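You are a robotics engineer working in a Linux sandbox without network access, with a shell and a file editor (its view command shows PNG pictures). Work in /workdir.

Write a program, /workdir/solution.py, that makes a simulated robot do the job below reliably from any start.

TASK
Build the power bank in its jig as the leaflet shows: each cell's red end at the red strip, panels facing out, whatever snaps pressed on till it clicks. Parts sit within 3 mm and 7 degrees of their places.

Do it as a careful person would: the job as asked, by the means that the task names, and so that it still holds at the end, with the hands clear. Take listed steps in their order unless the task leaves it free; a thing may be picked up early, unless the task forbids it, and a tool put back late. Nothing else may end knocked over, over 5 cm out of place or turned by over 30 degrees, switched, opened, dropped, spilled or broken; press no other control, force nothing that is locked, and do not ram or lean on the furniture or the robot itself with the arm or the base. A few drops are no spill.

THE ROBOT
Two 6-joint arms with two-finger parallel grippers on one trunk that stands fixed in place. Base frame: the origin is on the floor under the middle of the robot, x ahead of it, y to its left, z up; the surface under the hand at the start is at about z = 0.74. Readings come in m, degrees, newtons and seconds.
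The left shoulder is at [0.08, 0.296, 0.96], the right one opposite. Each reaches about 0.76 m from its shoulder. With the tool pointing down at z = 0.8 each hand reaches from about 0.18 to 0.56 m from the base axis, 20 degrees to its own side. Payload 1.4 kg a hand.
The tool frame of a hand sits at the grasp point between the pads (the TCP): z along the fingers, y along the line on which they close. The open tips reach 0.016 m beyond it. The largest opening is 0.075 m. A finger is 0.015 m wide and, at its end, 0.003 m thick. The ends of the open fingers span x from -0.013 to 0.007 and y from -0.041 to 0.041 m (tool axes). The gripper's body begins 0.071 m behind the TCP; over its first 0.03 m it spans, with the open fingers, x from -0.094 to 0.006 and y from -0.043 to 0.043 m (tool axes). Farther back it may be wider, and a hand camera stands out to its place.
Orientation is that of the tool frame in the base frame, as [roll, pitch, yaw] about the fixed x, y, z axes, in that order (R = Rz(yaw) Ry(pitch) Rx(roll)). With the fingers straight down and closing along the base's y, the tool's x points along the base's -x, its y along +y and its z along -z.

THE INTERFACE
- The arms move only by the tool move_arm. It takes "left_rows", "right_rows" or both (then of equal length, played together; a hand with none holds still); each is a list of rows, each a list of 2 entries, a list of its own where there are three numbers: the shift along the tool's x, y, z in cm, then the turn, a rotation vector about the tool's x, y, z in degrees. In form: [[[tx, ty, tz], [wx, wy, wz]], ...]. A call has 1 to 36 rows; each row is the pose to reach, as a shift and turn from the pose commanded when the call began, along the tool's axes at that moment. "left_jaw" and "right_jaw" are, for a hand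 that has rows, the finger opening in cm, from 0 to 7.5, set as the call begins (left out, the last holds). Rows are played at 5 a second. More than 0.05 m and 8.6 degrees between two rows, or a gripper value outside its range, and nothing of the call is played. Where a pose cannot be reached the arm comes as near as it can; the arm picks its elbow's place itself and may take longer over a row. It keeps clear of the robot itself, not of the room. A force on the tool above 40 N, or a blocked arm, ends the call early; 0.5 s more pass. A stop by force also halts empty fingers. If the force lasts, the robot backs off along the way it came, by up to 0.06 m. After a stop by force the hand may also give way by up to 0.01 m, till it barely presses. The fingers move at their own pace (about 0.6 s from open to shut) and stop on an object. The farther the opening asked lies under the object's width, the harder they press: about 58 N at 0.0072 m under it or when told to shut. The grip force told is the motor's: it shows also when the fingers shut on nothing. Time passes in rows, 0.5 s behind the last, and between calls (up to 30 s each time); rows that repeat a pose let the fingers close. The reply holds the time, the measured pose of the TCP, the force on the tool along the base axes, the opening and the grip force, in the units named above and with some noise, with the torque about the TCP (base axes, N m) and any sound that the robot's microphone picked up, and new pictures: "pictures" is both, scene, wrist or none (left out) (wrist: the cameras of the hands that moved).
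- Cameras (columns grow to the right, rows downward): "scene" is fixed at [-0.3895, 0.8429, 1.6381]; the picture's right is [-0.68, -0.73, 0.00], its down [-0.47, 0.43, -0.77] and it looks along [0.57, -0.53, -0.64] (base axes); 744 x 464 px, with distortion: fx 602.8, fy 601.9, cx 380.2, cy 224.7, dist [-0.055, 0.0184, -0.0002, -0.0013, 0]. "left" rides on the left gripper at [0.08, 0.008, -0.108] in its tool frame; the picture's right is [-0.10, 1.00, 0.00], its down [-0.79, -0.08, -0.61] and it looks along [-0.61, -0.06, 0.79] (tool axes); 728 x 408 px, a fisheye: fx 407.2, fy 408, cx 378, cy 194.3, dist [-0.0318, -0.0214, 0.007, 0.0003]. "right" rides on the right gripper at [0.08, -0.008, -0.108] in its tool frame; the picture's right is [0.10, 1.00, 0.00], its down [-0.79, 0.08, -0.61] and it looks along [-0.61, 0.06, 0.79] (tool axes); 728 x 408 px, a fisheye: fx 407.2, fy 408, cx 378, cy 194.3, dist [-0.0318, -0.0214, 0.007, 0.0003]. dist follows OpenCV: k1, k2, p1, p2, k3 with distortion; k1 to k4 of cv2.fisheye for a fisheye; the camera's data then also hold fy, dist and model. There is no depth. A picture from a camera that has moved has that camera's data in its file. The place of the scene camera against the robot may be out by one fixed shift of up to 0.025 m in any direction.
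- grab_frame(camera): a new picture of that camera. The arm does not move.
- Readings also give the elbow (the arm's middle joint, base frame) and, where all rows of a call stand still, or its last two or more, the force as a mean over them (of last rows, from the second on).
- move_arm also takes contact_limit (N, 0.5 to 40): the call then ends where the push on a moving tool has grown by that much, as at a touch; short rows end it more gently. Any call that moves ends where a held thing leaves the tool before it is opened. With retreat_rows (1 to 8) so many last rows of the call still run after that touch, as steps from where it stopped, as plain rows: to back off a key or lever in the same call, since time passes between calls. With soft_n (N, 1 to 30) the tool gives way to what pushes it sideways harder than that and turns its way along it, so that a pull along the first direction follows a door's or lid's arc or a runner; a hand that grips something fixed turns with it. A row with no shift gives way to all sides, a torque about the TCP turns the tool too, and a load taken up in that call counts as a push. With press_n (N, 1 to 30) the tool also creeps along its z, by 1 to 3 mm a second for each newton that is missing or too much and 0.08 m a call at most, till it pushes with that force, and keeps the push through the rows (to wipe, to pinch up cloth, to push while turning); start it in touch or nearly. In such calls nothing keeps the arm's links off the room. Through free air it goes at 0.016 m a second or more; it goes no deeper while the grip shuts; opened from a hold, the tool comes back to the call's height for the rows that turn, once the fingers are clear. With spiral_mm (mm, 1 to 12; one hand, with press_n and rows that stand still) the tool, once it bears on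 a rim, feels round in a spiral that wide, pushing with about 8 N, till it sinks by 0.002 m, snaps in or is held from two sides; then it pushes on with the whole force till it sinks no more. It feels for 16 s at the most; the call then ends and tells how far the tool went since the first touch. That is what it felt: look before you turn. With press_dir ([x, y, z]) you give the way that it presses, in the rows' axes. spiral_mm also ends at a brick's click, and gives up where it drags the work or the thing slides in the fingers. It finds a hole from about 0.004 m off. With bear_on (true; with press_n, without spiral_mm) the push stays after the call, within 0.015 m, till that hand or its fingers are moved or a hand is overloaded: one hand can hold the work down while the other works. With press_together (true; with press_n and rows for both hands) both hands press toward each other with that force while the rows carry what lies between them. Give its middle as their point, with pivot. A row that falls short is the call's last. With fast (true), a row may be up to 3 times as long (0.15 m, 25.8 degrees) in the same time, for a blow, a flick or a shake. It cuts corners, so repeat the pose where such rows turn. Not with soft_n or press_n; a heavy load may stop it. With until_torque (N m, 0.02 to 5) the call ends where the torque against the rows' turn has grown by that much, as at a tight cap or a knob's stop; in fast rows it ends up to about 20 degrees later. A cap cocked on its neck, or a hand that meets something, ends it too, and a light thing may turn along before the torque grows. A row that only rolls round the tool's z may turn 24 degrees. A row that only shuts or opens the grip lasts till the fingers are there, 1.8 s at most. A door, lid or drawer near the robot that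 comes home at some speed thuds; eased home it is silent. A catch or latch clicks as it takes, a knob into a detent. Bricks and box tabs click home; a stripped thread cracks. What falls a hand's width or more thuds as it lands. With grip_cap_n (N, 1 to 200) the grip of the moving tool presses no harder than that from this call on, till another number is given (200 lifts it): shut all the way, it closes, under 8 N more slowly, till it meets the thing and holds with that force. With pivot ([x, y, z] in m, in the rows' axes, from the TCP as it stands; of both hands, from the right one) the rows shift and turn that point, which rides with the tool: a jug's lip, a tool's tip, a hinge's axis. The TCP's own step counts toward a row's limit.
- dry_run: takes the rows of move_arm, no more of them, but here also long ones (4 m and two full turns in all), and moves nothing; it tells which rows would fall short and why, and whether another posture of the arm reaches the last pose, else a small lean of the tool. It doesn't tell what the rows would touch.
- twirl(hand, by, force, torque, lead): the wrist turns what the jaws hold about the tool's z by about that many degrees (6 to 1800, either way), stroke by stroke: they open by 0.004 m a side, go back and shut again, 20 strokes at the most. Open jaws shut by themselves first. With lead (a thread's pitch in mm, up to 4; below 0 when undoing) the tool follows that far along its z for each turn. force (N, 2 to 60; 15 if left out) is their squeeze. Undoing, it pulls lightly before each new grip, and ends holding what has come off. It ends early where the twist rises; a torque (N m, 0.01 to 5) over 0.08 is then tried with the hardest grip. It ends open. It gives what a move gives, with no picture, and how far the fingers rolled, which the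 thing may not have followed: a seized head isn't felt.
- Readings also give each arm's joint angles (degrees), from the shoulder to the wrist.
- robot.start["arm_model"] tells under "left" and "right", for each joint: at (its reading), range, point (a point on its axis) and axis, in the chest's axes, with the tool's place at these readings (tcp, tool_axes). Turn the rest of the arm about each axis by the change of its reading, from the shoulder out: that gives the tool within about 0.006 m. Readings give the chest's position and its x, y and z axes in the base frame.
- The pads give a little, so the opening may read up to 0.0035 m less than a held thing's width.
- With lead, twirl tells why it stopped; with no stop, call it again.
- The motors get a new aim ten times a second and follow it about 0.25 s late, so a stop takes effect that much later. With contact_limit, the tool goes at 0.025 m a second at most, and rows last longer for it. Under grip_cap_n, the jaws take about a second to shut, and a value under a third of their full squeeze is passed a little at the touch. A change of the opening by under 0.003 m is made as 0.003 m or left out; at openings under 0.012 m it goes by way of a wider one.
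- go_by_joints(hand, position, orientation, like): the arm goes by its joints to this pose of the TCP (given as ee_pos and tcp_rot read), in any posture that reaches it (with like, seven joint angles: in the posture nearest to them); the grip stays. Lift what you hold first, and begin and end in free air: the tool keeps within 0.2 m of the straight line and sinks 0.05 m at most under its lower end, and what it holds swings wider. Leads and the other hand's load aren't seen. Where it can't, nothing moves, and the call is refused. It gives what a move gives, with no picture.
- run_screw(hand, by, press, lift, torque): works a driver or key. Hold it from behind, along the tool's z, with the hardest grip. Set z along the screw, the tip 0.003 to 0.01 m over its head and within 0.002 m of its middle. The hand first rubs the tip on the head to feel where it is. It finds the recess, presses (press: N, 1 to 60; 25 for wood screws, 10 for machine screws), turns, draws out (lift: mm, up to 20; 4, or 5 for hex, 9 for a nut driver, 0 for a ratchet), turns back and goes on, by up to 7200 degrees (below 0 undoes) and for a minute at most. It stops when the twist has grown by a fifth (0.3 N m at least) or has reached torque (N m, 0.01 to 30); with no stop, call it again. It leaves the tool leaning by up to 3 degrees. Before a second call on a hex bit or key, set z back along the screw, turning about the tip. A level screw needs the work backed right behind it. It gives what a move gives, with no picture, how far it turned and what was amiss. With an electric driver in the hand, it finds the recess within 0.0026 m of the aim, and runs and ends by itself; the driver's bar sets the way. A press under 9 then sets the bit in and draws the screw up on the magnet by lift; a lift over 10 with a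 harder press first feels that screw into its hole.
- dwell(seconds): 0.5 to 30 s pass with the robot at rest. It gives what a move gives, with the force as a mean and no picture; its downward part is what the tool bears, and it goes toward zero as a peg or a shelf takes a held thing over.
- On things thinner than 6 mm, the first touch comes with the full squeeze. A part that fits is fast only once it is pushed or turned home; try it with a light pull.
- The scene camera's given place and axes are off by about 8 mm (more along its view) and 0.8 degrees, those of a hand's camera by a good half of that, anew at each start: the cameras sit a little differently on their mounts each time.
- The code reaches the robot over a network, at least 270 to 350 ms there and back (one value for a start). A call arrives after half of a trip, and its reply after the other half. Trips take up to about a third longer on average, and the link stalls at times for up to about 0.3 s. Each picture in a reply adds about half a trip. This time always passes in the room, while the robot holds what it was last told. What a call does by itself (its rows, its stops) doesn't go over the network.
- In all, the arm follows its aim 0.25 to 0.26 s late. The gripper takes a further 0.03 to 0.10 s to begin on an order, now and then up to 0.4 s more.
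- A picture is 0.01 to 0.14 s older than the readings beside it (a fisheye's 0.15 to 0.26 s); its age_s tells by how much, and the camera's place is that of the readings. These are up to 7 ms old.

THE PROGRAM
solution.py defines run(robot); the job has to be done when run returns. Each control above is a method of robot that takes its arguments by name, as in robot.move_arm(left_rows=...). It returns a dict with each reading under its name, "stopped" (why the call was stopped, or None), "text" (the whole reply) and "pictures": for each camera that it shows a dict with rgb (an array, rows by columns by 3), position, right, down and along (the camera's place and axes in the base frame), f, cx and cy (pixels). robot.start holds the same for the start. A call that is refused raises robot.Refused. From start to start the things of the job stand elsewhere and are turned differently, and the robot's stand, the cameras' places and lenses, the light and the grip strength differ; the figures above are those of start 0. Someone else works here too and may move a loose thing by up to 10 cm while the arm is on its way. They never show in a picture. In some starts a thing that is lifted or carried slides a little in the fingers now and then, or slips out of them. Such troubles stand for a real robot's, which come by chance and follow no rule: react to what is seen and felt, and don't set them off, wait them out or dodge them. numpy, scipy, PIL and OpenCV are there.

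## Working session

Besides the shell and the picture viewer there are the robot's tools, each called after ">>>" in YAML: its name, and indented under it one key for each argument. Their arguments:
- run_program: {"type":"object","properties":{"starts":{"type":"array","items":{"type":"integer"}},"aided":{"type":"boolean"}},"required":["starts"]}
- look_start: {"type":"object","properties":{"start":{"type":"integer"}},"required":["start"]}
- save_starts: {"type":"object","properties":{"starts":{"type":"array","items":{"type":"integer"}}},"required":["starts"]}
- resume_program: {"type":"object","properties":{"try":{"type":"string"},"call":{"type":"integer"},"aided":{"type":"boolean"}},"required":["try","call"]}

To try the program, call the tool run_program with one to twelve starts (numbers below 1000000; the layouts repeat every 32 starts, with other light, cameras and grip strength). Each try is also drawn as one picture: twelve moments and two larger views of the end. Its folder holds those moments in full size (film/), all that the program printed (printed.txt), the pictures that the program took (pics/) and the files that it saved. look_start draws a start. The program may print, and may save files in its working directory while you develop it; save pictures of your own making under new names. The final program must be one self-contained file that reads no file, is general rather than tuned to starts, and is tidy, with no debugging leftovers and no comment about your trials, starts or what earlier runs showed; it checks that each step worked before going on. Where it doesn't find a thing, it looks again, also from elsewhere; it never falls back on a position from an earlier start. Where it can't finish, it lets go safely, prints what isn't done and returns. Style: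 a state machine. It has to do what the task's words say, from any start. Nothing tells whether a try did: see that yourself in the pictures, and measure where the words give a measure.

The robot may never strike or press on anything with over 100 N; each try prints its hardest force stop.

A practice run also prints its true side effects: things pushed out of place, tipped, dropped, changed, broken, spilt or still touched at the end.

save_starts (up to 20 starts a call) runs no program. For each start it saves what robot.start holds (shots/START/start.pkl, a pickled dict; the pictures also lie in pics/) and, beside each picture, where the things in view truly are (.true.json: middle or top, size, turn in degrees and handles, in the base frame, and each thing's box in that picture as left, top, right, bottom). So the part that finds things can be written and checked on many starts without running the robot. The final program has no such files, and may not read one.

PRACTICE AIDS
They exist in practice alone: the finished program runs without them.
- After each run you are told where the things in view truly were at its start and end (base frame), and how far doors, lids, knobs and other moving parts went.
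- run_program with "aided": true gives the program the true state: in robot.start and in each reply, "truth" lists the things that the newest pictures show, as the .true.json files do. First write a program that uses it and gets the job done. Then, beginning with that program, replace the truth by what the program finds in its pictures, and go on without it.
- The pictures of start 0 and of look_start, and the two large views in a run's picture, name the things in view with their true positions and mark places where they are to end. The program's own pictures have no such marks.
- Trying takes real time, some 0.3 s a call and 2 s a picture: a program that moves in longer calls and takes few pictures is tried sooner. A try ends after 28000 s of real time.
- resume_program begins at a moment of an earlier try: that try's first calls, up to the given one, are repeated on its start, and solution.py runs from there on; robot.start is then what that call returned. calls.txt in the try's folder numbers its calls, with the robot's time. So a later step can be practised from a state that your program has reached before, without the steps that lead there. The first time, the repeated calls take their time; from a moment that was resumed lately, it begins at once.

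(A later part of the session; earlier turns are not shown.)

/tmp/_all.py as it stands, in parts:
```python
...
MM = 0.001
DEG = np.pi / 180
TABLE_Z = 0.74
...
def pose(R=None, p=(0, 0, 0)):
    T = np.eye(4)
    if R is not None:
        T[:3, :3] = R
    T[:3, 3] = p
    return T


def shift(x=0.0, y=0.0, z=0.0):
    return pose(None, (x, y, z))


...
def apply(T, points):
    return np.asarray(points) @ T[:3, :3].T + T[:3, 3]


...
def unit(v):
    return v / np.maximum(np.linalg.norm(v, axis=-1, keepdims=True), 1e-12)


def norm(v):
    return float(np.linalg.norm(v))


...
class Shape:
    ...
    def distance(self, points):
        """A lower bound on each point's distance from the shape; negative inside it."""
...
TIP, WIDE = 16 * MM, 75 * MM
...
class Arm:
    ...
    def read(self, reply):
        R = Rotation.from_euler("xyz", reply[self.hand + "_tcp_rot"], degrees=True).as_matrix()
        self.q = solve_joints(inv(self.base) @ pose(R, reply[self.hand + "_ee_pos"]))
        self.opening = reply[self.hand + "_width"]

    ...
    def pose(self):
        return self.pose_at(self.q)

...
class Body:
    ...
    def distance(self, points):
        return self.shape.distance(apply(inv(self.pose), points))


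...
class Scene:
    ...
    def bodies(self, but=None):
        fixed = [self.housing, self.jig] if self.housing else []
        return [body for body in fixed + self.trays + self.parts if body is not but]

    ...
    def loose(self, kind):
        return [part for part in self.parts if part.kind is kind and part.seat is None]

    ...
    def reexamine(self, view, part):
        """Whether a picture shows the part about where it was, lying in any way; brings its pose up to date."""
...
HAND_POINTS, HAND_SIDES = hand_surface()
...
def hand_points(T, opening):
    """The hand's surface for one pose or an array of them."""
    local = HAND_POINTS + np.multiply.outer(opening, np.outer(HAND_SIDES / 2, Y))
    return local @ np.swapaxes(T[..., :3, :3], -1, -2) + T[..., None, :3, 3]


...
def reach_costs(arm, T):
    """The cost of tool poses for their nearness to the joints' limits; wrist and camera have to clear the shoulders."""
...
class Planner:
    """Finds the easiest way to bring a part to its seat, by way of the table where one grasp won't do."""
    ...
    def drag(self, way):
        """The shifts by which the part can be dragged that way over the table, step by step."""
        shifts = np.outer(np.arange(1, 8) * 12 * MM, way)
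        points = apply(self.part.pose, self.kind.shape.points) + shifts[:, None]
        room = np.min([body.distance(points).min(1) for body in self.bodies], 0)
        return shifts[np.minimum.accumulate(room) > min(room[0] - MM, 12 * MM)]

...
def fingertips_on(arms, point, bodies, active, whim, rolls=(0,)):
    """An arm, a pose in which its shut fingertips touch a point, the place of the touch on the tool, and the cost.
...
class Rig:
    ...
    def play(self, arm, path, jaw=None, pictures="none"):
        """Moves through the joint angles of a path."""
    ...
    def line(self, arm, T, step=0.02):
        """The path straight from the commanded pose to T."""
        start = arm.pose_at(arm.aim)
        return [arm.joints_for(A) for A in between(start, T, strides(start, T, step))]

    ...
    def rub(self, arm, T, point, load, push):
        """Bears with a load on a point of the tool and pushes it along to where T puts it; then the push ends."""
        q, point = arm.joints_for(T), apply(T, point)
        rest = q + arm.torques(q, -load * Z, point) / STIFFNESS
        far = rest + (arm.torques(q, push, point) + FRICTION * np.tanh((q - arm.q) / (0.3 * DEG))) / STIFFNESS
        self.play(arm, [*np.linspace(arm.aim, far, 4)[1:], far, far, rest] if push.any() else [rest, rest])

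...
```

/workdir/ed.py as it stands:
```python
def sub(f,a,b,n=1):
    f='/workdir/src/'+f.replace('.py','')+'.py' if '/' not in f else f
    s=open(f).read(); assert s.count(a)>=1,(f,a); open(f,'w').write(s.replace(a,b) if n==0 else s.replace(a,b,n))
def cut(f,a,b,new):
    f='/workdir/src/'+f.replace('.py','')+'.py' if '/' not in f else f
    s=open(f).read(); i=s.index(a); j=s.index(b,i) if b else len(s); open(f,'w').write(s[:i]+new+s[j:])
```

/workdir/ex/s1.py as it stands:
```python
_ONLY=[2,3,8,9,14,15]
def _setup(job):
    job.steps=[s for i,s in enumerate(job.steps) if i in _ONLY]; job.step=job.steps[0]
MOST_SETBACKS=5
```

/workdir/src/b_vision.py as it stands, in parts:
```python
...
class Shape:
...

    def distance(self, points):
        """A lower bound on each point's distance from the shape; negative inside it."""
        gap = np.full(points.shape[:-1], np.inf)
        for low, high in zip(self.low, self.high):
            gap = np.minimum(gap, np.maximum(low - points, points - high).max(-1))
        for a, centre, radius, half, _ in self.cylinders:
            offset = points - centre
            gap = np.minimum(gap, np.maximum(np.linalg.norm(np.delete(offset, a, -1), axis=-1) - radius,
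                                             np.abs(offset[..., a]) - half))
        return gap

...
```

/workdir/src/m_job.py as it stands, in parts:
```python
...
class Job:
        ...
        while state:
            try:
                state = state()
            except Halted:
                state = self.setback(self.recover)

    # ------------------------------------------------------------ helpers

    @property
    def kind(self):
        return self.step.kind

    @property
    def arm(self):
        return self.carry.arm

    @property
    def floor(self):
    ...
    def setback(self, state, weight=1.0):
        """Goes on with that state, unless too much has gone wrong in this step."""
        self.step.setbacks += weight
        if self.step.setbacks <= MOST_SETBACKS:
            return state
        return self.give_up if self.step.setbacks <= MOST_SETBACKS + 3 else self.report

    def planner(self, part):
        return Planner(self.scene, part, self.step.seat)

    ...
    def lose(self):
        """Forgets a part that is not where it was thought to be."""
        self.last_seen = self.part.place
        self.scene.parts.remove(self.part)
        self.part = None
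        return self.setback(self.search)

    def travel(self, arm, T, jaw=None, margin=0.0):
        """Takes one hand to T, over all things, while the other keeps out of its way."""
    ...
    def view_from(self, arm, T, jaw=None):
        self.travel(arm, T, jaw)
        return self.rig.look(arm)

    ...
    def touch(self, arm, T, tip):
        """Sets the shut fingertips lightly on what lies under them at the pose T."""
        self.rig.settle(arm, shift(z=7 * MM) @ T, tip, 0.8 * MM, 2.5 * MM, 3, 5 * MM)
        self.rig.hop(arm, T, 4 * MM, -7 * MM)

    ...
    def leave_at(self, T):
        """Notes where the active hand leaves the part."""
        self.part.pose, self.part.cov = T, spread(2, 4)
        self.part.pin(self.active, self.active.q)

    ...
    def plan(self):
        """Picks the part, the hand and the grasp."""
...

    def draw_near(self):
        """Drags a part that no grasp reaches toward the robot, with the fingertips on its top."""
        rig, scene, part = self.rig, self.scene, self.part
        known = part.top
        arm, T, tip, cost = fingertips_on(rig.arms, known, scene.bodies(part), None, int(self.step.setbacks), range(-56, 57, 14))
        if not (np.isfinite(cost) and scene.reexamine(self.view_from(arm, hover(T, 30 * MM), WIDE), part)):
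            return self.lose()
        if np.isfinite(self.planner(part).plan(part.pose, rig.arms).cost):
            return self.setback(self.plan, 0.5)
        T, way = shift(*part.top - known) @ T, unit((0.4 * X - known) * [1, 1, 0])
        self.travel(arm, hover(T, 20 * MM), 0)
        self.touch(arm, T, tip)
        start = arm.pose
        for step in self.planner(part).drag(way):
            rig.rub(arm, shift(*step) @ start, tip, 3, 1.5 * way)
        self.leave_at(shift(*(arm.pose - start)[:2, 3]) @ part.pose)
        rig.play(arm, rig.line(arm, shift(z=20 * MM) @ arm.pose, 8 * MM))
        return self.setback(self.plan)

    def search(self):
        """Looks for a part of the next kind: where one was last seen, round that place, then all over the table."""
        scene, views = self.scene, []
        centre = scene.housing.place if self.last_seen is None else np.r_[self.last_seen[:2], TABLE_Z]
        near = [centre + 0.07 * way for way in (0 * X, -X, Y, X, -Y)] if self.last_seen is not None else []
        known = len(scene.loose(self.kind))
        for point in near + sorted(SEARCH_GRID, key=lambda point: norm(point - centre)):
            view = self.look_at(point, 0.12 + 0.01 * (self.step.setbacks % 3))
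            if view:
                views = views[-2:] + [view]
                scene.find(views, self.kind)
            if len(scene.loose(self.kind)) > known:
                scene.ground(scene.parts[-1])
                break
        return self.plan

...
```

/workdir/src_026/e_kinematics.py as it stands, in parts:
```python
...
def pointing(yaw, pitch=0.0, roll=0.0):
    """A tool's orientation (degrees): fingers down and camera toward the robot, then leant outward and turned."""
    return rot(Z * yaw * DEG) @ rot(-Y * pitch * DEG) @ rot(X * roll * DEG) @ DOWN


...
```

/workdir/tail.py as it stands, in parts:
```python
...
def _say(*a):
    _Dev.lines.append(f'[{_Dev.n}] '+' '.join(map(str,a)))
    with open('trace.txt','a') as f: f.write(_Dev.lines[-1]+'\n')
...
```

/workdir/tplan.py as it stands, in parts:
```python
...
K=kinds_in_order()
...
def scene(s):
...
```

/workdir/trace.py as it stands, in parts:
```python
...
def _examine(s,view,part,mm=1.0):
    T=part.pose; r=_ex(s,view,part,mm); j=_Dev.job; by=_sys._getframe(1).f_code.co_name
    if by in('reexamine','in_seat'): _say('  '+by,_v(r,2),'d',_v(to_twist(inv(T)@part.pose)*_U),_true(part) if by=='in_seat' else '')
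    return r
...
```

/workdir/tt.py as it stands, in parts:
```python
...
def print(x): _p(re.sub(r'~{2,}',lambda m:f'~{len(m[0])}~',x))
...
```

View /workdir/v/a.png

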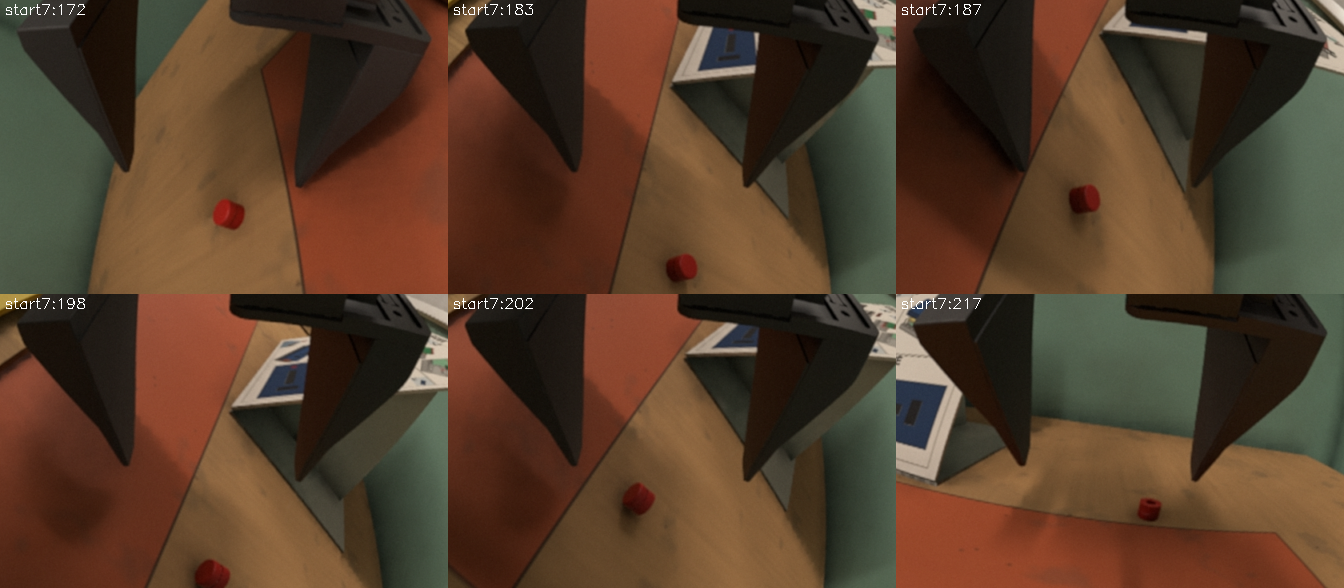

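```bash
cd /workdir && cat src/e_kinematics.py | head -70; cat > /tmp/t1.py <<'E'
from tplan import *
S=scene(7); kind=K['button']; p=S.loose(kind)[0]
for roll in 25,35,45,55:
    kind.roll=roll
    for x in .769,.78,.79:
        p.pose[0,3]=x
        pl=Planner(S,p,kind.seats[0]); c=pl.plan(p.pose,pl.arms)
        print(roll,x,c.cost, c.arm and (c.final, round(np.arcsin(c.pick[2,1])/DEG), round(np.arctan2(-c.pick[2,0],-c.pick[2,2])/DEG), V(kind.grasps.poses[c.index][:3,3]*1e3), c.opening))
# reach for lean
arm=S.survey.arms[1]
for pitch in 0,20,30,35,42:
    o=[]
    for roll in 0,15,25,35,45,55:
        best=0
        for yaw in range(-120,121,10):
          for sg in (1,-1):
            T=np.array([pose(pointing(yaw,pitch,sg*roll),(0.06+r,-0.3,0.748))@shift(0,0,-0.011) for r in np.arange(.5,.8,.005)])
            ok=np.isfinite(reach_costs(arm,T))&(hand_points(T,np.full(len(T),.02))[:,HAND_SIDES==0,2].min(1)>TABLE_Z)
            if ok.any(): best=max(best,np.arange(.5,.8,.005)[ok].max())
        o.append(f'{best:.3f}')
    print(pitch,o)
E
PYTHONPATH=/workdir python3 /tmp/t1.py
```

```text
# ---------------------------------------------------------------- the arms' geometry

SHOULDER, UPPER_ARM, FOREARM, ELBOW_OFFSET, WRIST, HAND, TCP_OFFSET = 0.02, 0.264, 0.245, 0.06, 0.074, 0.1663, 0.0443
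JOINT_LOW = np.array([-140, -88, 24, -88, -88, -118]) * DEG
JOINT_HIGH = np.array([140, 118, 175, 88, 88, 118]) * DEG
STIFFNESS = np.array([80, 78, 78, 11, 10, 10.0])
FRICTION = np.array([0.2, 0.55, 0.45, 0.06, 0.035, 0.035])
LINKS = [(Z, SHOULDER * X), (Y, UPPER_ARM * Z), (Y, FOREARM * Z - ELBOW_OFFSET * X), (Y, WRIST * Z), (X, 0 * Z),
         (Z, TCP_OFFSET * X + HAND * Z)]
LINK_WEIGHTS = np.array([0, 14.7, 9.8, 4.4, 3.9, 6.9])
DOWN = np.diag([-1.0, 1, -1])


def pointing(yaw, pitch=0.0, roll=0.0):
    """A tool's orientation (degrees): fingers down and camera toward the robot, then leant outward and turned."""
    return rot(Z * yaw * DEG) @ rot(-Y * pitch * DEG) @ rot(X * roll * DEG) @ DOWN


def chain(q):
    """The tool's pose, and each joint's place and axis, as seen from the arm's base."""
    R, p, places, axes = np.eye(3), np.zeros(3), [], []
    for (axis, link), angle in zip(LINKS, q):
        places.append(p)
        axes.append(R @ axis)
        R = R @ rot(axis * angle)
        p = p + R @ link
    return pose(R, p), np.array(places), np.array(axes)


def gravity_torques(q):
    T, places, axes = chain(q)
    centres = np.vstack([(places[:4] + places[1:5]) / 2, places[5] + 0.02 * T[:3, 2], places[5] + T[:3, :3] @ [0.02, 0, 0.06]])
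    moments = np.cumsum((centres * LINK_WEIGHTS[:, None])[::-1], 0)[::-1] - places * np.cumsum(LINK_WEIGHTS[::-1])[::-1, None]
    return axes[:, 1] * moments[:, 0] - axes[:, 0] * moments[:, 1]


def solve_joints(T):
    """Joint angles for one pose or an array of them; beyond reach the elbow's angle falls below its range."""
    R = T[..., :3, :3]
    wrist = T[..., :3, 3] - R @ LINKS[5][1]
    swing = np.arctan2(wrist[..., 1], wrist[..., 0])
    c, s = np.cos(swing)[..., None], np.sin(swing)[..., None]
    outward, sideways, upward = c * R[..., 0, :] + s * R[..., 1, :], c * R[..., 1, :] - s * R[..., 0, :], R[..., 2, :]
    lean = -np.arcsin(sideways[..., 2].clip(-1, 1))
    slope = np.arctan2(outward[..., 2], upward[..., 2]) % (2 * np.pi)
    spin = np.arctan2(sideways[..., 0], sideways[..., 1])
    out = np.hypot(wrist[..., 0], wrist[..., 1]) - SHOULDER - WRIST * np.sin(slope)
    rise = wrist[..., 2] - WRIST * np.cos(slope)
    forearm = np.hypot(FOREARM, ELBOW_OFFSET)
    bend = np.arccos(((out ** 2 + rise ** 2 - UPPER_ARM ** 2 - forearm ** 2) / (2 * UPPER_ARM * forearm)).clip(-1, 1))
    shoulder = np.arctan2(out, rise) - np.arctan2(forearm * np.sin(bend), UPPER_ARM + forearm * np.cos(bend))
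    elbow = bend + np.arctan2(ELBOW_OFFSET, FOREARM)
    return np.stack([swing, shoulder, elbow, slope - shoulder - elbow, lean, spin], -1)


def leeway(q):
    """How far the joints are from their limits; the nearly straight elbow gains little reach by turning."""
    return np.minimum((q - JOINT_LOW) * [1, 1, 0.45, 1, 1, 1], JOINT_HIGH - q).min(-1)


def within_limits(q):
    """The allowed joint angles that keep the hand nearest to where q would put it."""
    return (q + max(JOINT_LOW[2] - q[2], 0) * np.array([0, -0.49, 1, -0.51, 0, 0])).clip(JOINT_LOW, JOINT_HIGH)Traceback (most recent call last):
  File "/tmp/t1.py", line 1, in <module>
    from tplan import *
  File "/workdir/tplan.py", line 1, in <module>
    from off import *
  File "/workdir/off.py", line 3, in <module>
    from show import picfiles
  File "/workdir/show.py", line 1, in <module>
    import sys,cv2,numpy as np,glob,pickle,os
ModuleNotFoundError: No module named 'cv2'
```

```bash
cd /workdir && echo "PP=$PYTHONPATH"; cp /tmp/t1.py t1.py; python3 t1.py
```

```text
25 0.769 inf (True, 0, -180, '-1.0 0.0 -13.5', np.float64(0.0147))
25 0.78 inf (True, 0, -180, '-1.0 0.0 -13.5', np.float64(0.0147))
25 0.79 inf (True, 0, -180, '-1.0 0.0 -13.5', np.float64(0.0147))
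35 0.769 inf (True, 0, -180, '-1.0 0.0 -13.5', np.float64(0.0147))
35 0.78 inf (True, 0, -180, '-1.0 0.0 -13.5', np.float64(0.0147))
35 0.79 inf (True, 0, -180, '-1.0 0.0 -13.5', np.float64(0.0147))
45 0.769 inf (True, 0, -180, '-1.0 0.0 -13.5', np.float64(0.0147))
45 0.78 inf (True, 0, -180, '-1.0 0.0 -13.5', np.float64(0.0147))
45 0.79 inf (True, 0, -180, '-1.0 0.0 -13.5', np.float64(0.0147))
55 0.769 inf (True, 0, -180, '-1.0 0.0 -13.5', np.float64(0.0147))
55 0.78 inf (True, 0, -180, '-1.0 0.0 -13.5', np.float64(0.0147))
55 0.79 inf (True, 0, -180, '-1.0 0.0 -13.5', np.float64(0.0147))
0 ['0.540', '0.600', '0.640', '0.680', '0.710', '0.735']
20 ['0.570', '0.605', '0.640', '0.675', '0.705', '0.730']
30 ['0.615', '0.635', '0.660', '0.685', '0.710', '0.000']
35 ['0.635', '0.650', '0.670', '0.695', '0.715', '0.000']
42 ['0.665', '0.670', '0.685', '0.000', '0.000', '0.000']
```

```bash
cd /workdir && cat > /tmp/e3.py <<'E'
from ed import *
cut('m_job','    def draw_near(self):','    def search(self):','''    def draw_near(self):
        """Drags a part that no grasp reaches to a better distance, with the fingertips hooked over its edge."""
        rig, scene, part, known = self.rig, self.scene, self.part, self.part.place
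        out = min(((known - arm.base[:3, 3]) * [1, 1, 0] for arm in rig.arms), key=norm)
        way = unit(out) * np.sign(0.35 - norm(out))
        arm, T, tip, cost = fingertips_on(rig.arms, part.hook(way), scene.bodies(part), None, 0, range(-56, 57, 7))
        hook = part.hook(way)
        if not (np.isfinite(cost) and scene.reexamine(self.view_from(arm, shift(z=30 * MM) @ T, WIDE), part)):
            return self.lose()
        if np.isfinite(self.planner(part).plan(part.pose, rig.arms).cost):
            return self.setback(self.plan, 0.5)
        T = shift(*part.hook(way) - hook) @ T
        self.travel(arm, shift(z=20 * MM) @ T, 0)
        self.touch(arm, T, tip)
        start = arm.pose
        for step in self.planner(part).drag(way):
            rig.rub(arm, shift(*step) @ start, tip, 2, 1.5 * way)
        self.leave_at(shift(*(arm.pose - start)[:2, 3]) @ part.pose)
        rig.play(arm, rig.line(arm, shift(z=20 * MM) @ arm.pose, 8 * MM))
        return self.setback(self.plan)

''')
sub('m_job','''        arm, T, tip, cost = fingertips_on(rig.arms, part.hook(way), scene.bodies(part), None, 0, range(-56, 57, 7))
        hook = part.hook(way)
''','''        hook = part.hook(way)
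        arm, T, tip, cost = fingertips_on(rig.arms, hook, scene.bodies(part), None, 0, range(-56, 57, 7))
''')
sub('m_job','rig, scene, part, known = self.rig, self.scene, self.part, self.part.place','rig, scene, part = self.rig, self.scene, self.part')
sub('m_job','((known - arm.base[:3, 3])','((part.place - arm.base[:3, 3])')
cut('g_parts','''    @property
    def top(self):''','    def distance(self, points):','''    def hook(self, way):
        """Where a fingertip has to be to pull the body that way: just behind it and under its top."""
        points = apply(self.pose, self.shape.points) - self.place
        return self.place + way * ((points @ way).min() - 6 * MM) + Z * (points[:, 2].max() - 4 * MM)

''')
E
python3 /tmp/e3.py; grep -n "\.top\b" src/*.py trace.py; ls runs/027_start7/st | grep 0169; python3 build.py resume=027_start7/st/0169_plan extra=ex/s1.py; cat build.py | head -30
```

```text
0169_choose.pkl
0169_draw_near.pkl
0169_plan.pkl
/workdir/runs/027_start7/st/0169_plan.pkl
import sys,glob
a=dict(x.split('=') for x in sys.argv[1:])
s=''.join(open(f).read() for f in sorted(glob.glob('/workdir/src/*.py')))
if 'final' not in a:
    r=a.get('resume'); r=r and glob.glob(f'/workdir/runs/{r}*.pkl')[0]
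    s+=open('/workdir/tail.py').read().replace('#TRACE',f"_RESUME={r!r}; _STOP={a.get('stop',0)}\n"+open('/workdir/trace.py').read()+(open(a['extra']).read() if 'extra' in a else ''))
    if r: print(r)
open('/workdir/solution.py','w').write(s); compile(s,'solution.py','exec')
```

```bash
cd /workdir && cat > ex/s2.py <<'E'
_ONLY=[14,15]
def _setup(job):
    job.steps=[s for i,s in enumerate(job.steps) if i in _ONLY]; job.step=job.steps[0]
MOST_SETBACKS=4
E
python3 - <<'E'
s=open('/workdir/trace.py').read()
s=s.replace("if by in('reexamine','in_seat'): _say(","if by=='in_seat' or by=='reexamine' and r[0]>.45: _say(")
open('/workdir/trace.py','w').write(s)
E
python3 build.py extra=ex/s2.py
```

```text
(no output)
```

>>> run_program:
  starts: [7,39,11,2,24,6,34,20]
  aided: true

```text
start 7: the program ran to its end; ended at 333 s after 130 calls; force stops 0; side effects: none; picture: runs/028_start7/film.png
truly, at the start (base frame, m): black contact strip middle [0.636, 0.441, 0.757], turned -91.0 degrees; red contact strip middle [0.682, 0.44, 0.757], turned -91.0 degrees; white lamp panel middle [0.451, -0.077, 0.76], turned -85.0 degrees; orange port panel middle [0.456, -0.127, 0.76], turned -85.0 degrees; green circuit board middle [0.462, -0.191, 0.761], turned -85.0 degrees; green cell middle [0.341, 0.608, 0.749], turned -174.0 degrees; green cell middle [0.563, 0.514, 0.758], turned -91.0 degrees; green cell middle [0.512, 0.468, 0.755], turned -99.0 degrees; green cell middle [0.514, 0.409, 0.756], turned 100.0 degrees; green cell middle [0.561, 0.37, 0.758], turned -91.0 degrees; green cell middle [0.458, 0.309, 0.749], turned 42.0 degrees; charge display middle [0.319, 0.108, 0.747], turned 89.0 degrees; yellow cell bar middle [0.537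, -0.189, 0.758], turned -85.0 degrees; yellow cell bar middle [0.585, -0.185, 0.758], turned -85.0 degrees; power bank lid middle [0.639, 0.106, 0.762], turned -93.0 degrees; red lamp button middle [0.769, -0.232, 0.745], turned 24.0 degrees
truly, at the end (base frame, m): black contact strip middle [0.636, 0.441, 0.757], turned -91.0 degrees; red contact strip middle [0.682, 0.44, 0.757], turned -91.0 degrees; white lamp panel middle [0.451, -0.077, 0.76], turned -85.0 degrees; orange port panel middle [0.456, -0.127, 0.76], turned -85.0 degrees; green circuit board middle [0.462, -0.191, 0.761], turned -85.0 degrees; green cell middle [0.341, 0.608, 0.749], turned -174.0 degrees; green cell middle [0.563, 0.514, 0.758], turned -91.0 degrees; green cell middle [0.512, 0.468, 0.755], turned -99.0 degrees; green cell middle [0.514, 0.409, 0.756], turned 100.0 degrees; green cell middle [0.561, 0.37, 0.758], turned -91.0 degrees; green cell middle [0.458, 0.309, 0.749], turned 42.0 degrees; charge display middle [0.319, 0.108, 0.747], turned 89.0 degrees; yellow cell bar middle [0.537, -0.189, 0.758], turned -85.0 degrees; yellow cell bar middle [0.579, -0.185, 0.758], turned -85.0 degrees; power bank lid middle [0.522, 0.139, 0.782], turned -89.0 degrees; red lamp button middle [0.521, 0.217, 0.783], turned -166.0 degrees
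The power bank is built.

start 39: the program ran to its end; ended at 318 s after 121 calls; force stops 0; side effects: none; picture: runs/028_start39/film.png
truly, at the start (base frame, m): black contact strip middle [0.636, 0.441, 0.757], turned -91.0 degrees; red contact strip middle [0.682, 0.44, 0.757], turned -91.0 degrees; white lamp panel middle [0.451, -0.077, 0.76], turned -85.0 degrees; orange port panel middle [0.456, -0.127, 0.76], turned -85.0 degrees; green circuit board middle [0.462, -0.191, 0.761], turned -85.0 degrees; green cell middle [0.341, 0.608, 0.749], turned -174.0 degrees; green cell middle [0.563, 0.514, 0.758], turned -91.0 degrees; green cell middle [0.512, 0.468, 0.755], turned -99.0 degrees; green cell middle [0.514, 0.409, 0.756], turned 100.0 degrees; green cell middle [0.561, 0.37, 0.758], turned -91.0 degrees; green cell middle [0.458, 0.309, 0.749], turned 42.0 degrees; charge display middle [0.319, 0.108, 0.747], turned 89.0 degrees; yellow cell bar middle [0.537, -0.189, 0.758], turned -85.0 degrees; yellow cell bar middle [0.585, -0.185, 0.758], turned -85.0 degrees; power bank lid middle [0.639, 0.106, 0.762], turned -93.0 degrees; red lamp button middle [0.769, -0.232, 0.745], turned 24.0 degrees
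truly, at the end (base frame, m): black contact strip middle [0.636, 0.441, 0.757], turned -91.0 degrees; red contact strip middle [0.682, 0.44, 0.757], turned -91.0 degrees; white lamp panel middle [0.451, -0.077, 0.76], turned -85.0 degrees; orange port panel middle [0.456, -0.127, 0.76], turned -85.0 degrees; green circuit board middle [0.462, -0.191, 0.761], turned -85.0 degrees; green cell middle [0.341, 0.608, 0.749], turned -174.0 degrees; green cell middle [0.563, 0.514, 0.758], turned -91.0 degrees; green cell middle [0.512, 0.468, 0.755], turned -99.0 degrees; green cell middle [0.514, 0.409, 0.756], turned 100.0 degrees; green cell middle [0.561, 0.37, 0.758], turned -91.0 degrees; green cell middle [0.458, 0.309, 0.749], turned 42.0 degrees; charge display middle [0.319, 0.108, 0.747], turned 89.0 degrees; yellow cell bar middle [0.537, -0.189, 0.758], turned -85.0 degrees; yellow cell bar middle [0.578, -0.185, 0.758], turned -85.0 degrees; power bank lid middle [0.522, 0.139, 0.782], turned -90.0 degrees; red lamp button middle [0.522, 0.217, 0.783], turned -36.0 degrees
The power bank is built.

start 11: the program ran to its end; ended at 270 s after 104 calls; force stops 0; side effects: none; picture: runs/028_start11/film.png
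truly, at the start (base frame, m): black contact strip middle [0.596, 0.415, 0.757], turned -71.0 degrees; red contact strip middle [0.64, 0.43, 0.757], turned -71.0 degrees; white lamp panel middle [0.459, -0.1, 0.76], turned -90.0 degrees; orange port panel middle [0.459, -0.15, 0.76], turned -90.0 degrees; green circuit board middle [0.459, -0.215, 0.761], turned -90.0 degrees; green cell middle [0.525, 0.545, 0.756], turned 33.0 degrees; green cell middle [0.503, 0.46, 0.758], turned -71.0 degrees; green cell middle [0.296, 0.38, 0.749], turned 29.0 degrees; green cell middle [0.534, 0.369, 0.758], turned -71.0 degrees; green cell middle [0.549, 0.324, 0.758], turned -71.0 degrees; green cell middle [0.352, 0.19, 0.749], turned 13.0 degrees; charge display middle [0.339, -0.144, 0.747], turned 72.0 degrees; yellow cell bar middle [0.534, -0.22, 0.758], turned -90.0 degrees; yellow cell bar middle [0.582, -0.22, 0.758], turned -90.0 degrees; power bank lid middle [0.641, 0.078, 0.762], turned -103.0 degrees; red lamp button middle [0.713, -0.293, 0.745], turned 173.0 degrees
truly, at the end (base frame, m): black contact strip middle [0.596, 0.415, 0.757], turned -71.0 degrees; red contact strip middle [0.64, 0.43, 0.757], turned -71.0 degrees; white lamp panel middle [0.459, -0.1, 0.76], turned -90.0 degrees; orange port panel middle [0.459, -0.15, 0.76], turned -90.0 degrees; green circuit board middle [0.459, -0.215, 0.761], turned -90.0 degrees; green cell middle [0.525, 0.545, 0.756], turned 33.0 degrees; green cell middle [0.503, 0.46, 0.758], turned -71.0 degrees; green cell middle [0.296, 0.38, 0.749], turned 29.0 degrees; green cell middle [0.534, 0.369, 0.758], turned -71.0 degrees; green cell middle [0.549, 0.324, 0.758], turned -71.0 degrees; green cell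 middle [0.352, 0.19, 0.749], turned 13.0 degrees; charge display middle [0.339, -0.144, 0.747], turned 72.0 degrees; yellow cell bar middle [0.534, -0.22, 0.758], turned -90.0 degrees; yellow cell bar middle [0.582, -0.22, 0.758], turned -90.0 degrees; power bank lid middle [0.472, 0.095, 0.782], turned -90.0 degrees; red lamp button middle [0.472, 0.172, 0.783], turned -154.0 degrees
The power bank is built.

start 2: the program ran to its end; ended at 300 s after 119 calls; force stops 0; side effects: none; picture: runs/028_start2/film.png
truly, at the start (base frame, m): black contact strip middle [0.54, 0.352, 0.757], turned -91.0 degrees; red contact strip middle [0.586, 0.351, 0.757], turned -91.0 degrees; white lamp panel middle [0.537, -0.148, 0.76], turned -105.0 degrees; orange port panel middle [0.524, -0.196, 0.76], turned -105.0 degrees; green circuit board middle [0.506, -0.259, 0.761], turned -105.0 degrees; green cell middle [0.494, 0.558, 0.749], turned 0.0 degrees; green cell middle [0.265, 0.402, 0.749], turned 97.0 degrees; green cell middle [0.358, 0.4, 0.749], turned 162.0 degrees; green cell middle [0.49, 0.35, 0.757], turned -122.0 degrees; green cell middle [0.329, 0.306, 0.749], turned 125.0 degrees; green cell middle [0.421, 0.172, 0.749], turned -92.0 degrees; charge display middle [0.543, -0.408, 0.755], turned -7.0 degrees; yellow cell bar middle [0.578, -0.283, 0.758], turned -105.0 degrees; yellow cell bar middle [0.624, -0.296, 0.758], turned -105.0 degrees; power bank lid middle [0.598, 0.048, 0.762], turned -86.0 degrees; red lamp button middle [0.655, -0.328, 0.747], turned 75.0 degrees
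truly, at the end (base frame, m): black contact strip middle [0.54, 0.352, 0.757], turned -91.0 degrees; red contact strip middle [0.586, 0.351, 0.757], turned -91.0 degrees; white lamp panel middle [0.537, -0.148, 0.76], turned -105.0 degrees; orange port panel middle [0.524, -0.196, 0.76], turned -105.0 degrees; green circuit board middle [0.506, -0.259, 0.761], turned -105.0 degrees; green cell middle [0.494, 0.558, 0.749], turned 0.0 degrees; green cell middle [0.265, 0.402, 0.749], turned 97.0 degrees; green cell middle [0.358, 0.4, 0.749], turned 162.0 degrees; green cell middle [0.49, 0.35, 0.757], turned -122.0 degrees; green cell middle [0.329, 0.306, 0.749], turned 125.0 degrees; green cell middle [0.421, 0.172, 0.749], turned -92.0 degrees; charge display middle [0.543, -0.408, 0.755], turned -7.0 degrees; yellow cell bar middle [0.578, -0.283, 0.758], turned -105.0 degrees; yellow cell bar middle [0.624, -0.296, 0.758], turned -105.0 degrees; power bank lid middle [0.472, 0.039, 0.782], turned -90.0 degrees; red lamp button middle [0.472, 0.117, 0.783], turned 134.0 degrees
The power bank is built.

start 24: the program ran to its end; ended at 211 s after 89 calls; force stops 0; side effects: none; picture: runs/028_start24/film.png
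truly, at the start (base frame, m): black contact strip middle [0.503, 0.401, 0.757], turned -88.0 degrees; red contact strip middle [0.549, 0.402, 0.757], turned -88.0 degrees; white lamp panel middle [0.443, -0.102, 0.76], turned -91.0 degrees; orange port panel middle [0.442, -0.152, 0.76], turned -91.0 degrees; green circuit board middle [0.441, -0.217, 0.761], turned -91.0 degrees; green cell middle [0.341, 0.581, 0.749], turned 70.0 degrees; green cell middle [0.427, 0.471, 0.758], turned -88.0 degrees; green cell middle [0.429, 0.423, 0.758], turned -88.0 degrees; green cell middle [0.43, 0.375, 0.758], turned -88.0 degrees; green cell middle [0.407, 0.301, 0.758], turned -44.0 degrees; green cell middle [0.259, 0.19, 0.749], turned 44.0 degrees; charge display middle [0.336, -0.094, 0.747], turned -131.0 degrees; yellow cell bar middle [0.516, -0.223, 0.758], turned -91.0 degrees; yellow cell bar middle [0.564, -0.224, 0.758], turned -91.0 degrees; power bank lid middle [0.599, 0.103, 0.762], turned 84.0 degrees; red lamp button middle [0.43, -0.05, 0.75], turned 116.0 degrees
truly, at the end (base frame, m): black contact strip middle [0.503, 0.401, 0.757], turned -88.0 degrees; red contact strip middle [0.549, 0.402, 0.757], turned -88.0 degrees; white lamp panel middle [0.443, -0.102, 0.76], turned -91.0 degrees; orange port panel middle [0.442, -0.152, 0.76], turned -91.0 degrees; green circuit board middle [0.441, -0.217, 0.761], turned -91.0 degrees; green cell middle [0.341, 0.581, 0.749], turned 70.0 degrees; green cell middle [0.427, 0.471, 0.758], turned -88.0 degrees; green cell middle [0.429, 0.423, 0.758], turned -88.0 degrees; green cell middle [0.43, 0.375, 0.758], turned -88.0 degrees; green cell middle [0.407, 0.301, 0.758], turned -44.0 degrees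; green cell middle [0.259, 0.19, 0.749], turned 44.0 degrees; charge display middle [0.336, -0.094, 0.747], turned -131.0 degrees; yellow cell bar middle [0.516, -0.223, 0.758], turned -91.0 degrees; yellow cell bar middle [0.564, -0.224, 0.758], turned -91.0 degrees; power bank lid middle [0.421, 0.091, 0.782], turned -90.0 degrees; red lamp button middle [0.422, 0.169, 0.783], turned 45.0 degrees
The power bank is built.

start 6: the program ran to its end; ended at 366 s after 147 calls; force stops 0; side effects: none; picture: runs/028_start6/film.png
truly, at the start (base frame, m): black contact strip middle [0.586, 0.35, 0.757], turned -92.0 degrees; red contact strip middle [0.632, 0.349, 0.757], turned -92.0 degrees; white lamp panel middle [0.498, -0.176, 0.76], turned -89.0 degrees; orange port panel middle [0.499, -0.226, 0.76], turned -89.0 degrees; green circuit board middle [0.5, -0.291, 0.761], turned -89.0 degrees; green cell middle [0.588, 0.572, 0.749], turned 121.0 degrees; green cell middle [0.515, 0.425, 0.758], turned -92.0 degrees; green cell middle [0.513, 0.377, 0.758], turned -92.0 degrees; green cell middle [0.511, 0.329, 0.758], turned -92.0 degrees; green cell middle [0.543, 0.268, 0.758], turned 135.0 degrees; green cell middle [0.477, 0.19, 0.749], turned 53.0 degrees; charge display middle [0.305, -0.068, 0.747], turned 56.0 degrees; yellow cell bar middle [0.575, -0.294, 0.758], turned -89.0 degrees; yellow cell bar middle [0.623, -0.294, 0.758], turned -89.0 degrees; power bank lid middle [0.719, 0.061, 0.762], turned 86.0 degrees; red lamp button middle [0.592, -0.164, 0.753], turned 152.0 degrees
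truly, at the end (base frame, m): black contact strip middle [0.586, 0.35, 0.757], turned -92.0 degrees; red contact strip middle [0.632, 0.349, 0.757], turned -92.0 degrees; white lamp panel middle [0.498, -0.179, 0.761], turned -89.0 degrees; orange port panel middle [0.499, -0.229, 0.761], turned -89.0 degrees; green circuit board middle [0.5, -0.292, 0.761], turned -89.0 degrees; green cell middle [0.588, 0.572, 0.749], turned 121.0 degrees; green cell middle [0.515, 0.425, 0.758], turned -92.0 degrees; green cell middle [0.513, 0.377, 0.758], turned -92.0 degrees; green cell middle [0.511, 0.329, 0.758], turned -92.0 degrees; green cell middle [0.543, 0.268, 0.758], turned 135.0 degrees; green cell middle [0.477, 0.19, 0.749], turned 53.0 degrees; charge display middle [0.305, -0.068, 0.747], turned 56.0 degrees; yellow cell bar middle [0.575, -0.296, 0.758], turned -89.0 degrees; yellow cell bar middle [0.623, -0.296, 0.758], turned -89.0 degrees; power bank lid middle [0.522, 0.039, 0.782], turned -90.0 degrees; red lamp button middle [0.522, 0.117, 0.783], turned -159.0 degrees
The power bank is built.

start 34: the program ran to its end; ended at 386 s after 142 calls; force stops 0; side effects: none; picture: runs/028_start34/film.png
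truly, at the start (base frame, m): black contact strip middle [0.54, 0.352, 0.757], turned -91.0 degrees; red contact strip middle [0.586, 0.351, 0.757], turned -91.0 degrees; white lamp panel middle [0.537, -0.148, 0.76], turned -105.0 degrees; orange port panel middle [0.524, -0.196, 0.76], turned -105.0 degrees; green circuit board middle [0.506, -0.259, 0.761], turned -105.0 degrees; green cell middle [0.494, 0.558, 0.749], turned 0.0 degrees; green cell middle [0.265, 0.402, 0.749], turned 97.0 degrees; green cell middle [0.358, 0.4, 0.749], turned 162.0 degrees; green cell middle [0.49, 0.35, 0.757], turned -122.0 degrees; green cell middle [0.329, 0.306, 0.749], turned 125.0 degrees; green cell middle [0.421, 0.172, 0.749], turned -92.0 degrees; charge display middle [0.543, -0.408, 0.755], turned -7.0 degrees; yellow cell bar middle [0.578, -0.283, 0.758], turned -105.0 degrees; yellow cell bar middle [0.624, -0.296, 0.758], turned -105.0 degrees; power bank lid middle [0.598, 0.048, 0.762], turned -86.0 degrees; red lamp button middle [0.655, -0.328, 0.747], turned 75.0 degrees
truly, at the end (base frame, m): black contact strip middle [0.54, 0.352, 0.757], turned -91.0 degrees; red contact strip middle [0.586, 0.351, 0.757], turned -91.0 degrees; white lamp panel middle [0.537, -0.148, 0.76], turned -105.0 degrees; orange port panel middle [0.524, -0.196, 0.76], turned -105.0 degrees; green circuit board middle [0.506, -0.259, 0.761], turned -105.0 degrees; green cell middle [0.265, 0.402, 0.749], turned 97.0 degrees; green cell middle [0.49, 0.35, 0.757], turned -122.0 degrees; green cell middle [0.329, 0.306, 0.749], turned 125.0 degrees; green cell middle [0.421, 0.172, 0.749], turned -92.0 degrees; charge display middle [0.543, -0.408, 0.755], turned -7.0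 degrees; yellow cell bar middle [0.578, -0.283, 0.758], turned -105.0 degrees; yellow cell bar middle [0.624, -0.296, 0.758], turned -105.0 degrees; power bank lid middle [0.471, 0.039, 0.782], turned -90.0 degrees; red lamp button middle [0.472, 0.117, 0.783], turned -74.0 degrees; cell board middle [0.52, 0.352, 0.747], turned -91.0 degrees
The power bank is built.

start 20: the program ran to its end; ended at 294 s after 118 calls; force stops 0; side effects: none; picture: runs/028_start20/film.png
truly, at the start (base frame, m): black contact strip middle [0.583, 0.4, 0.757], turned -90.0 degrees; red contact strip middle [0.629, 0.4, 0.757], turned -90.0 degrees; white lamp panel middle [0.509, -0.1, 0.76], turned -90.0 degrees; orange port panel middle [0.509, -0.15, 0.76], turned -90.0 degrees; green circuit board middle [0.509, -0.215, 0.761], turned -90.0 degrees; green cell middle [0.49, 0.606, 0.749], turned -73.0 degrees; green cell middle [0.509, 0.472, 0.758], turned -90.0 degrees; green cell middle [0.369, 0.354, 0.749], turned -26.0 degrees; green cell middle [0.509, 0.376, 0.758], turned -90.0 degrees; green cell middle [0.32, 0.24, 0.749], turned 15.0 degrees; green cell middle [0.411, 0.225, 0.749], turned 44.0 degrees; charge display middle [0.396, -0.189, 0.747], turned -112.0 degrees; yellow cell bar middle [0.584, -0.22, 0.758], turned -90.0 degrees; yellow cell bar middle [0.632, -0.22, 0.758], turned -90.0 degrees; power bank lid middle [0.662, 0.082, 0.762], turned -116.0 degrees; red lamp button middle [0.483, -0.412, 0.745], turned 77.0 degrees
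truly, at the end (base frame, m): black contact strip middle [0.583, 0.4, 0.757], turned -90.0 degrees; red contact strip middle [0.629, 0.4, 0.757], turned -90.0 degrees; white lamp panel middle [0.509, -0.1, 0.76], turned -90.0 degrees; orange port panel middle [0.509, -0.15, 0.76], turned -90.0 degrees; green circuit board middle [0.509, -0.215, 0.761], turned -90.0 degrees; green cell middle [0.49, 0.606, 0.749], turned -73.0 degrees; green cell middle [0.509, 0.472, 0.758], turned -90.0 degrees; green cell middle [0.369, 0.354, 0.749], turned -26.0 degrees; green cell middle [0.509, 0.376, 0.758], turned -90.0 degrees; green cell middle [0.32, 0.24, 0.749], turned 15.0 degrees; green cell middle [0.411, 0.225, 0.749], turned 44.0 degrees; charge display middle [0.396, -0.189, 0.747], turned -112.0 degrees; yellow cell bar middle [0.584, -0.22, 0.758], turned -90.0 degrees; yellow cell bar middle [0.632, -0.22, 0.758], turned -90.0 degrees; power bank lid middle [0.522, 0.09, 0.782], turned -90.0 degrees; red lamp button middle [0.523, 0.168, 0.783], turned -52.0 degrees
The power bank is built.
```

```bash
cd /workdir; python3 tt.py 028 | cut -c1-260
```

```text
== 028_start11
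[24] overview 469.5 90.1 740.0 trays 2 missing [] 48s
[26]lid l c2.1 r25 p6: [34] ** take -> put_aside setbacks 0.5 true 619 87 794 y-103 t0 
[34] ** put_aside -> put_down setbacks 0.5 true 619 87 794 y-103 t0 
[42]lid l c1.3 r0 p-14: m? m? -2.1,2.0,0.4/-1.7 ~-3.4,2.4,-0.4/-2.1 IN nosnap(l,p-19) s done t=175
[73]button r c5.5 r0 p42: 2.9,1.4,2.8 ~4~2.1,2.1,1.4/1.4 IN open t=237
s SNAP button 
== 028_start2
[24] overview 469.0 40.0 740.0 trays 2 missing [] 44s
[26]lid l c1.5 r-5 p-21: m? m? 0.9,1.0,1.4/-0.6 ~-0.1,0.7,1.0/-1.0 IN s SNAP done t=126
[61]button r c9.7 D r0 p35: [77]button r c6.0 D r0 p-37: [92]button l c0.6 r0 p0: 4.6,1.6,3.7 ~3~2.8,-2.5,0.7/0.7 IN open t=282
s SNAP button 
== 028_start20
[24] overview 519.2 89.5 740.0 trays 2 missing [] 48s
[26]lid l c3.6 r30 p12: m? m? 0.8,0.3,0.5/-0.2 ~0.9,0.2,0.1/-0.2 IN s SNAP done t=124
[61]button r c3.8 D r0 p0: [85]button l c0.6 r0 p0: 4.6,1.7,3.4 ~10~-1.8,0.6,0.0/0.0 IN open t=279
s SNAP button 
== 028_start24
[24] overview 418.2 89.4 740.0 trays 2 missing [] 47s
[26]lid l c0.7 r-15 p0: m? m? -0.4,-0.0,0.1/-0.7 ~-1.1,-0.4,-0.7/-1.1 IN s SNAP done t=129
[58]button l c1.3 r1 p14: 6.0,1.8,4.5 ~7~0.4,-1.2,2.1/2.1 IN open t=192
s SNAP button 
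== 028_start34
[24] overview 468.8 40.0 740.0 trays 2 missing [] 42s
[26]lid l c1.5 r-5 p-21: m? m? 0.2,1.2,1.6/-0.7 ~-0.2,0.6,0.2/-1.7 IN s SNAP done t=124
[52]button r c6.4 D r0 p33: [72]button r c10.1 D r0 p-22: [88]button l c5.9 D r0 p45: [110]button l c0.6 r0 p0: 4.6,0.9,3.0 ~3~3.2,-2.8,0.3/0.3 IN open t=368
s SNAP button 
== 028_start39
[24] overview 518.8 139.7 740.0 trays 2 missing ['cell'] 59s
[26]lid l c1.5 r-20 p-7: m? m? 0.5,0.4,1.4/-0.8 ~-0.7,0.6,0.1/-0.9 IN s SNAP done t=119
[50] ** plan -> draw_near setbacks 0.0 true 769 -232 745 y24 t0 
[64] ** draw_near -> plan setbacks 1.0 true 686 -238 745 y20 t0 
[68]button r c5.8 D r0 p35: [92]button l c0.6 r0 p0: 4.3,1.1,4.1 ~3~1.9,-2.3,1.0/1.0 IN open t=301
s SNAP button 
== 028_start6
[24] overview 520.6 40.1 740.0 trays 2 missing [] 46s
[28]lid l c10.2 r-45 p10: [39] ** take -> put_aside setbacks 0.5 true 679 69 777 y86 t3 
[39] ** put_aside -> put_down setbacks 0.5 true 679 69 777 y86 t3 
[48]lid r c4.5 D r0 p0: [66] !! right hand out of reach, approached as far as the arm can: row 21 (row 21: the arm would meet the robot's body; short by 0.004 m and 5.0 degre
[66] ** HALTED a pose is out of reach
[66] ** inspect -> search setbacks 2.5
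[69] !! right hand out of reach, approached as far as the arm can: row 2 (row 2: the arm would meet the robot's body; short by 0.006 m and 7.0 degrees
[69] ** HALTED a pose is out of reach
[72] !! right hand out of reach, approached as far as the arm can: row 2 (row 2: the arm would meet the robot's body; short by 0.009 m and 6.0 degrees
[72] ** HALTED a pose is out of reach
[75] !! right hand out of reach, approached as far as the arm can: row 2 (row 2: the arm would meet the robot's body; short by 0.009 m and 3.0 degrees
[75] ** HALTED a pose is out of reach
[79] ** search -> plan setbacks 2.5
[87]lid l c1.6 r5 p28: m? m? 0.4,1.3,0.9/-0.4 ~0.2,1.2,0.5/-0.4 IN s SNAP done t=285
[117]button r c2.5 r-10 p34: 3.1,0.3,1.9 ~3.2,-0.8,0.5/0.5 IN open t=334
s SNAP button 
== 028_start7
[24] overview 519.0 139.7 740.0 trays 2 missing ['display'] 62s
[26]lid l c1.6 r-20 p-7: m? m? -0.6,0.8,1.0/-1.0 ~-0.8,0.4,0.2/-1.1 IN s SNAP done t=122
[49] ** plan -> draw_near setbacks 0.0 true 769 -232 745 y24 t0 
[64] ** draw_near -> plan setbacks 1.0 true 685 -238 745 y19 t0 
[66]button r c5.8 D r0 p35: [91]button l c0.6 r0 p0: 4.2,0.8,3.7 ~11~-2.0,-2.8,0.4/0.4 IN open t=316
s SNAP button 
```

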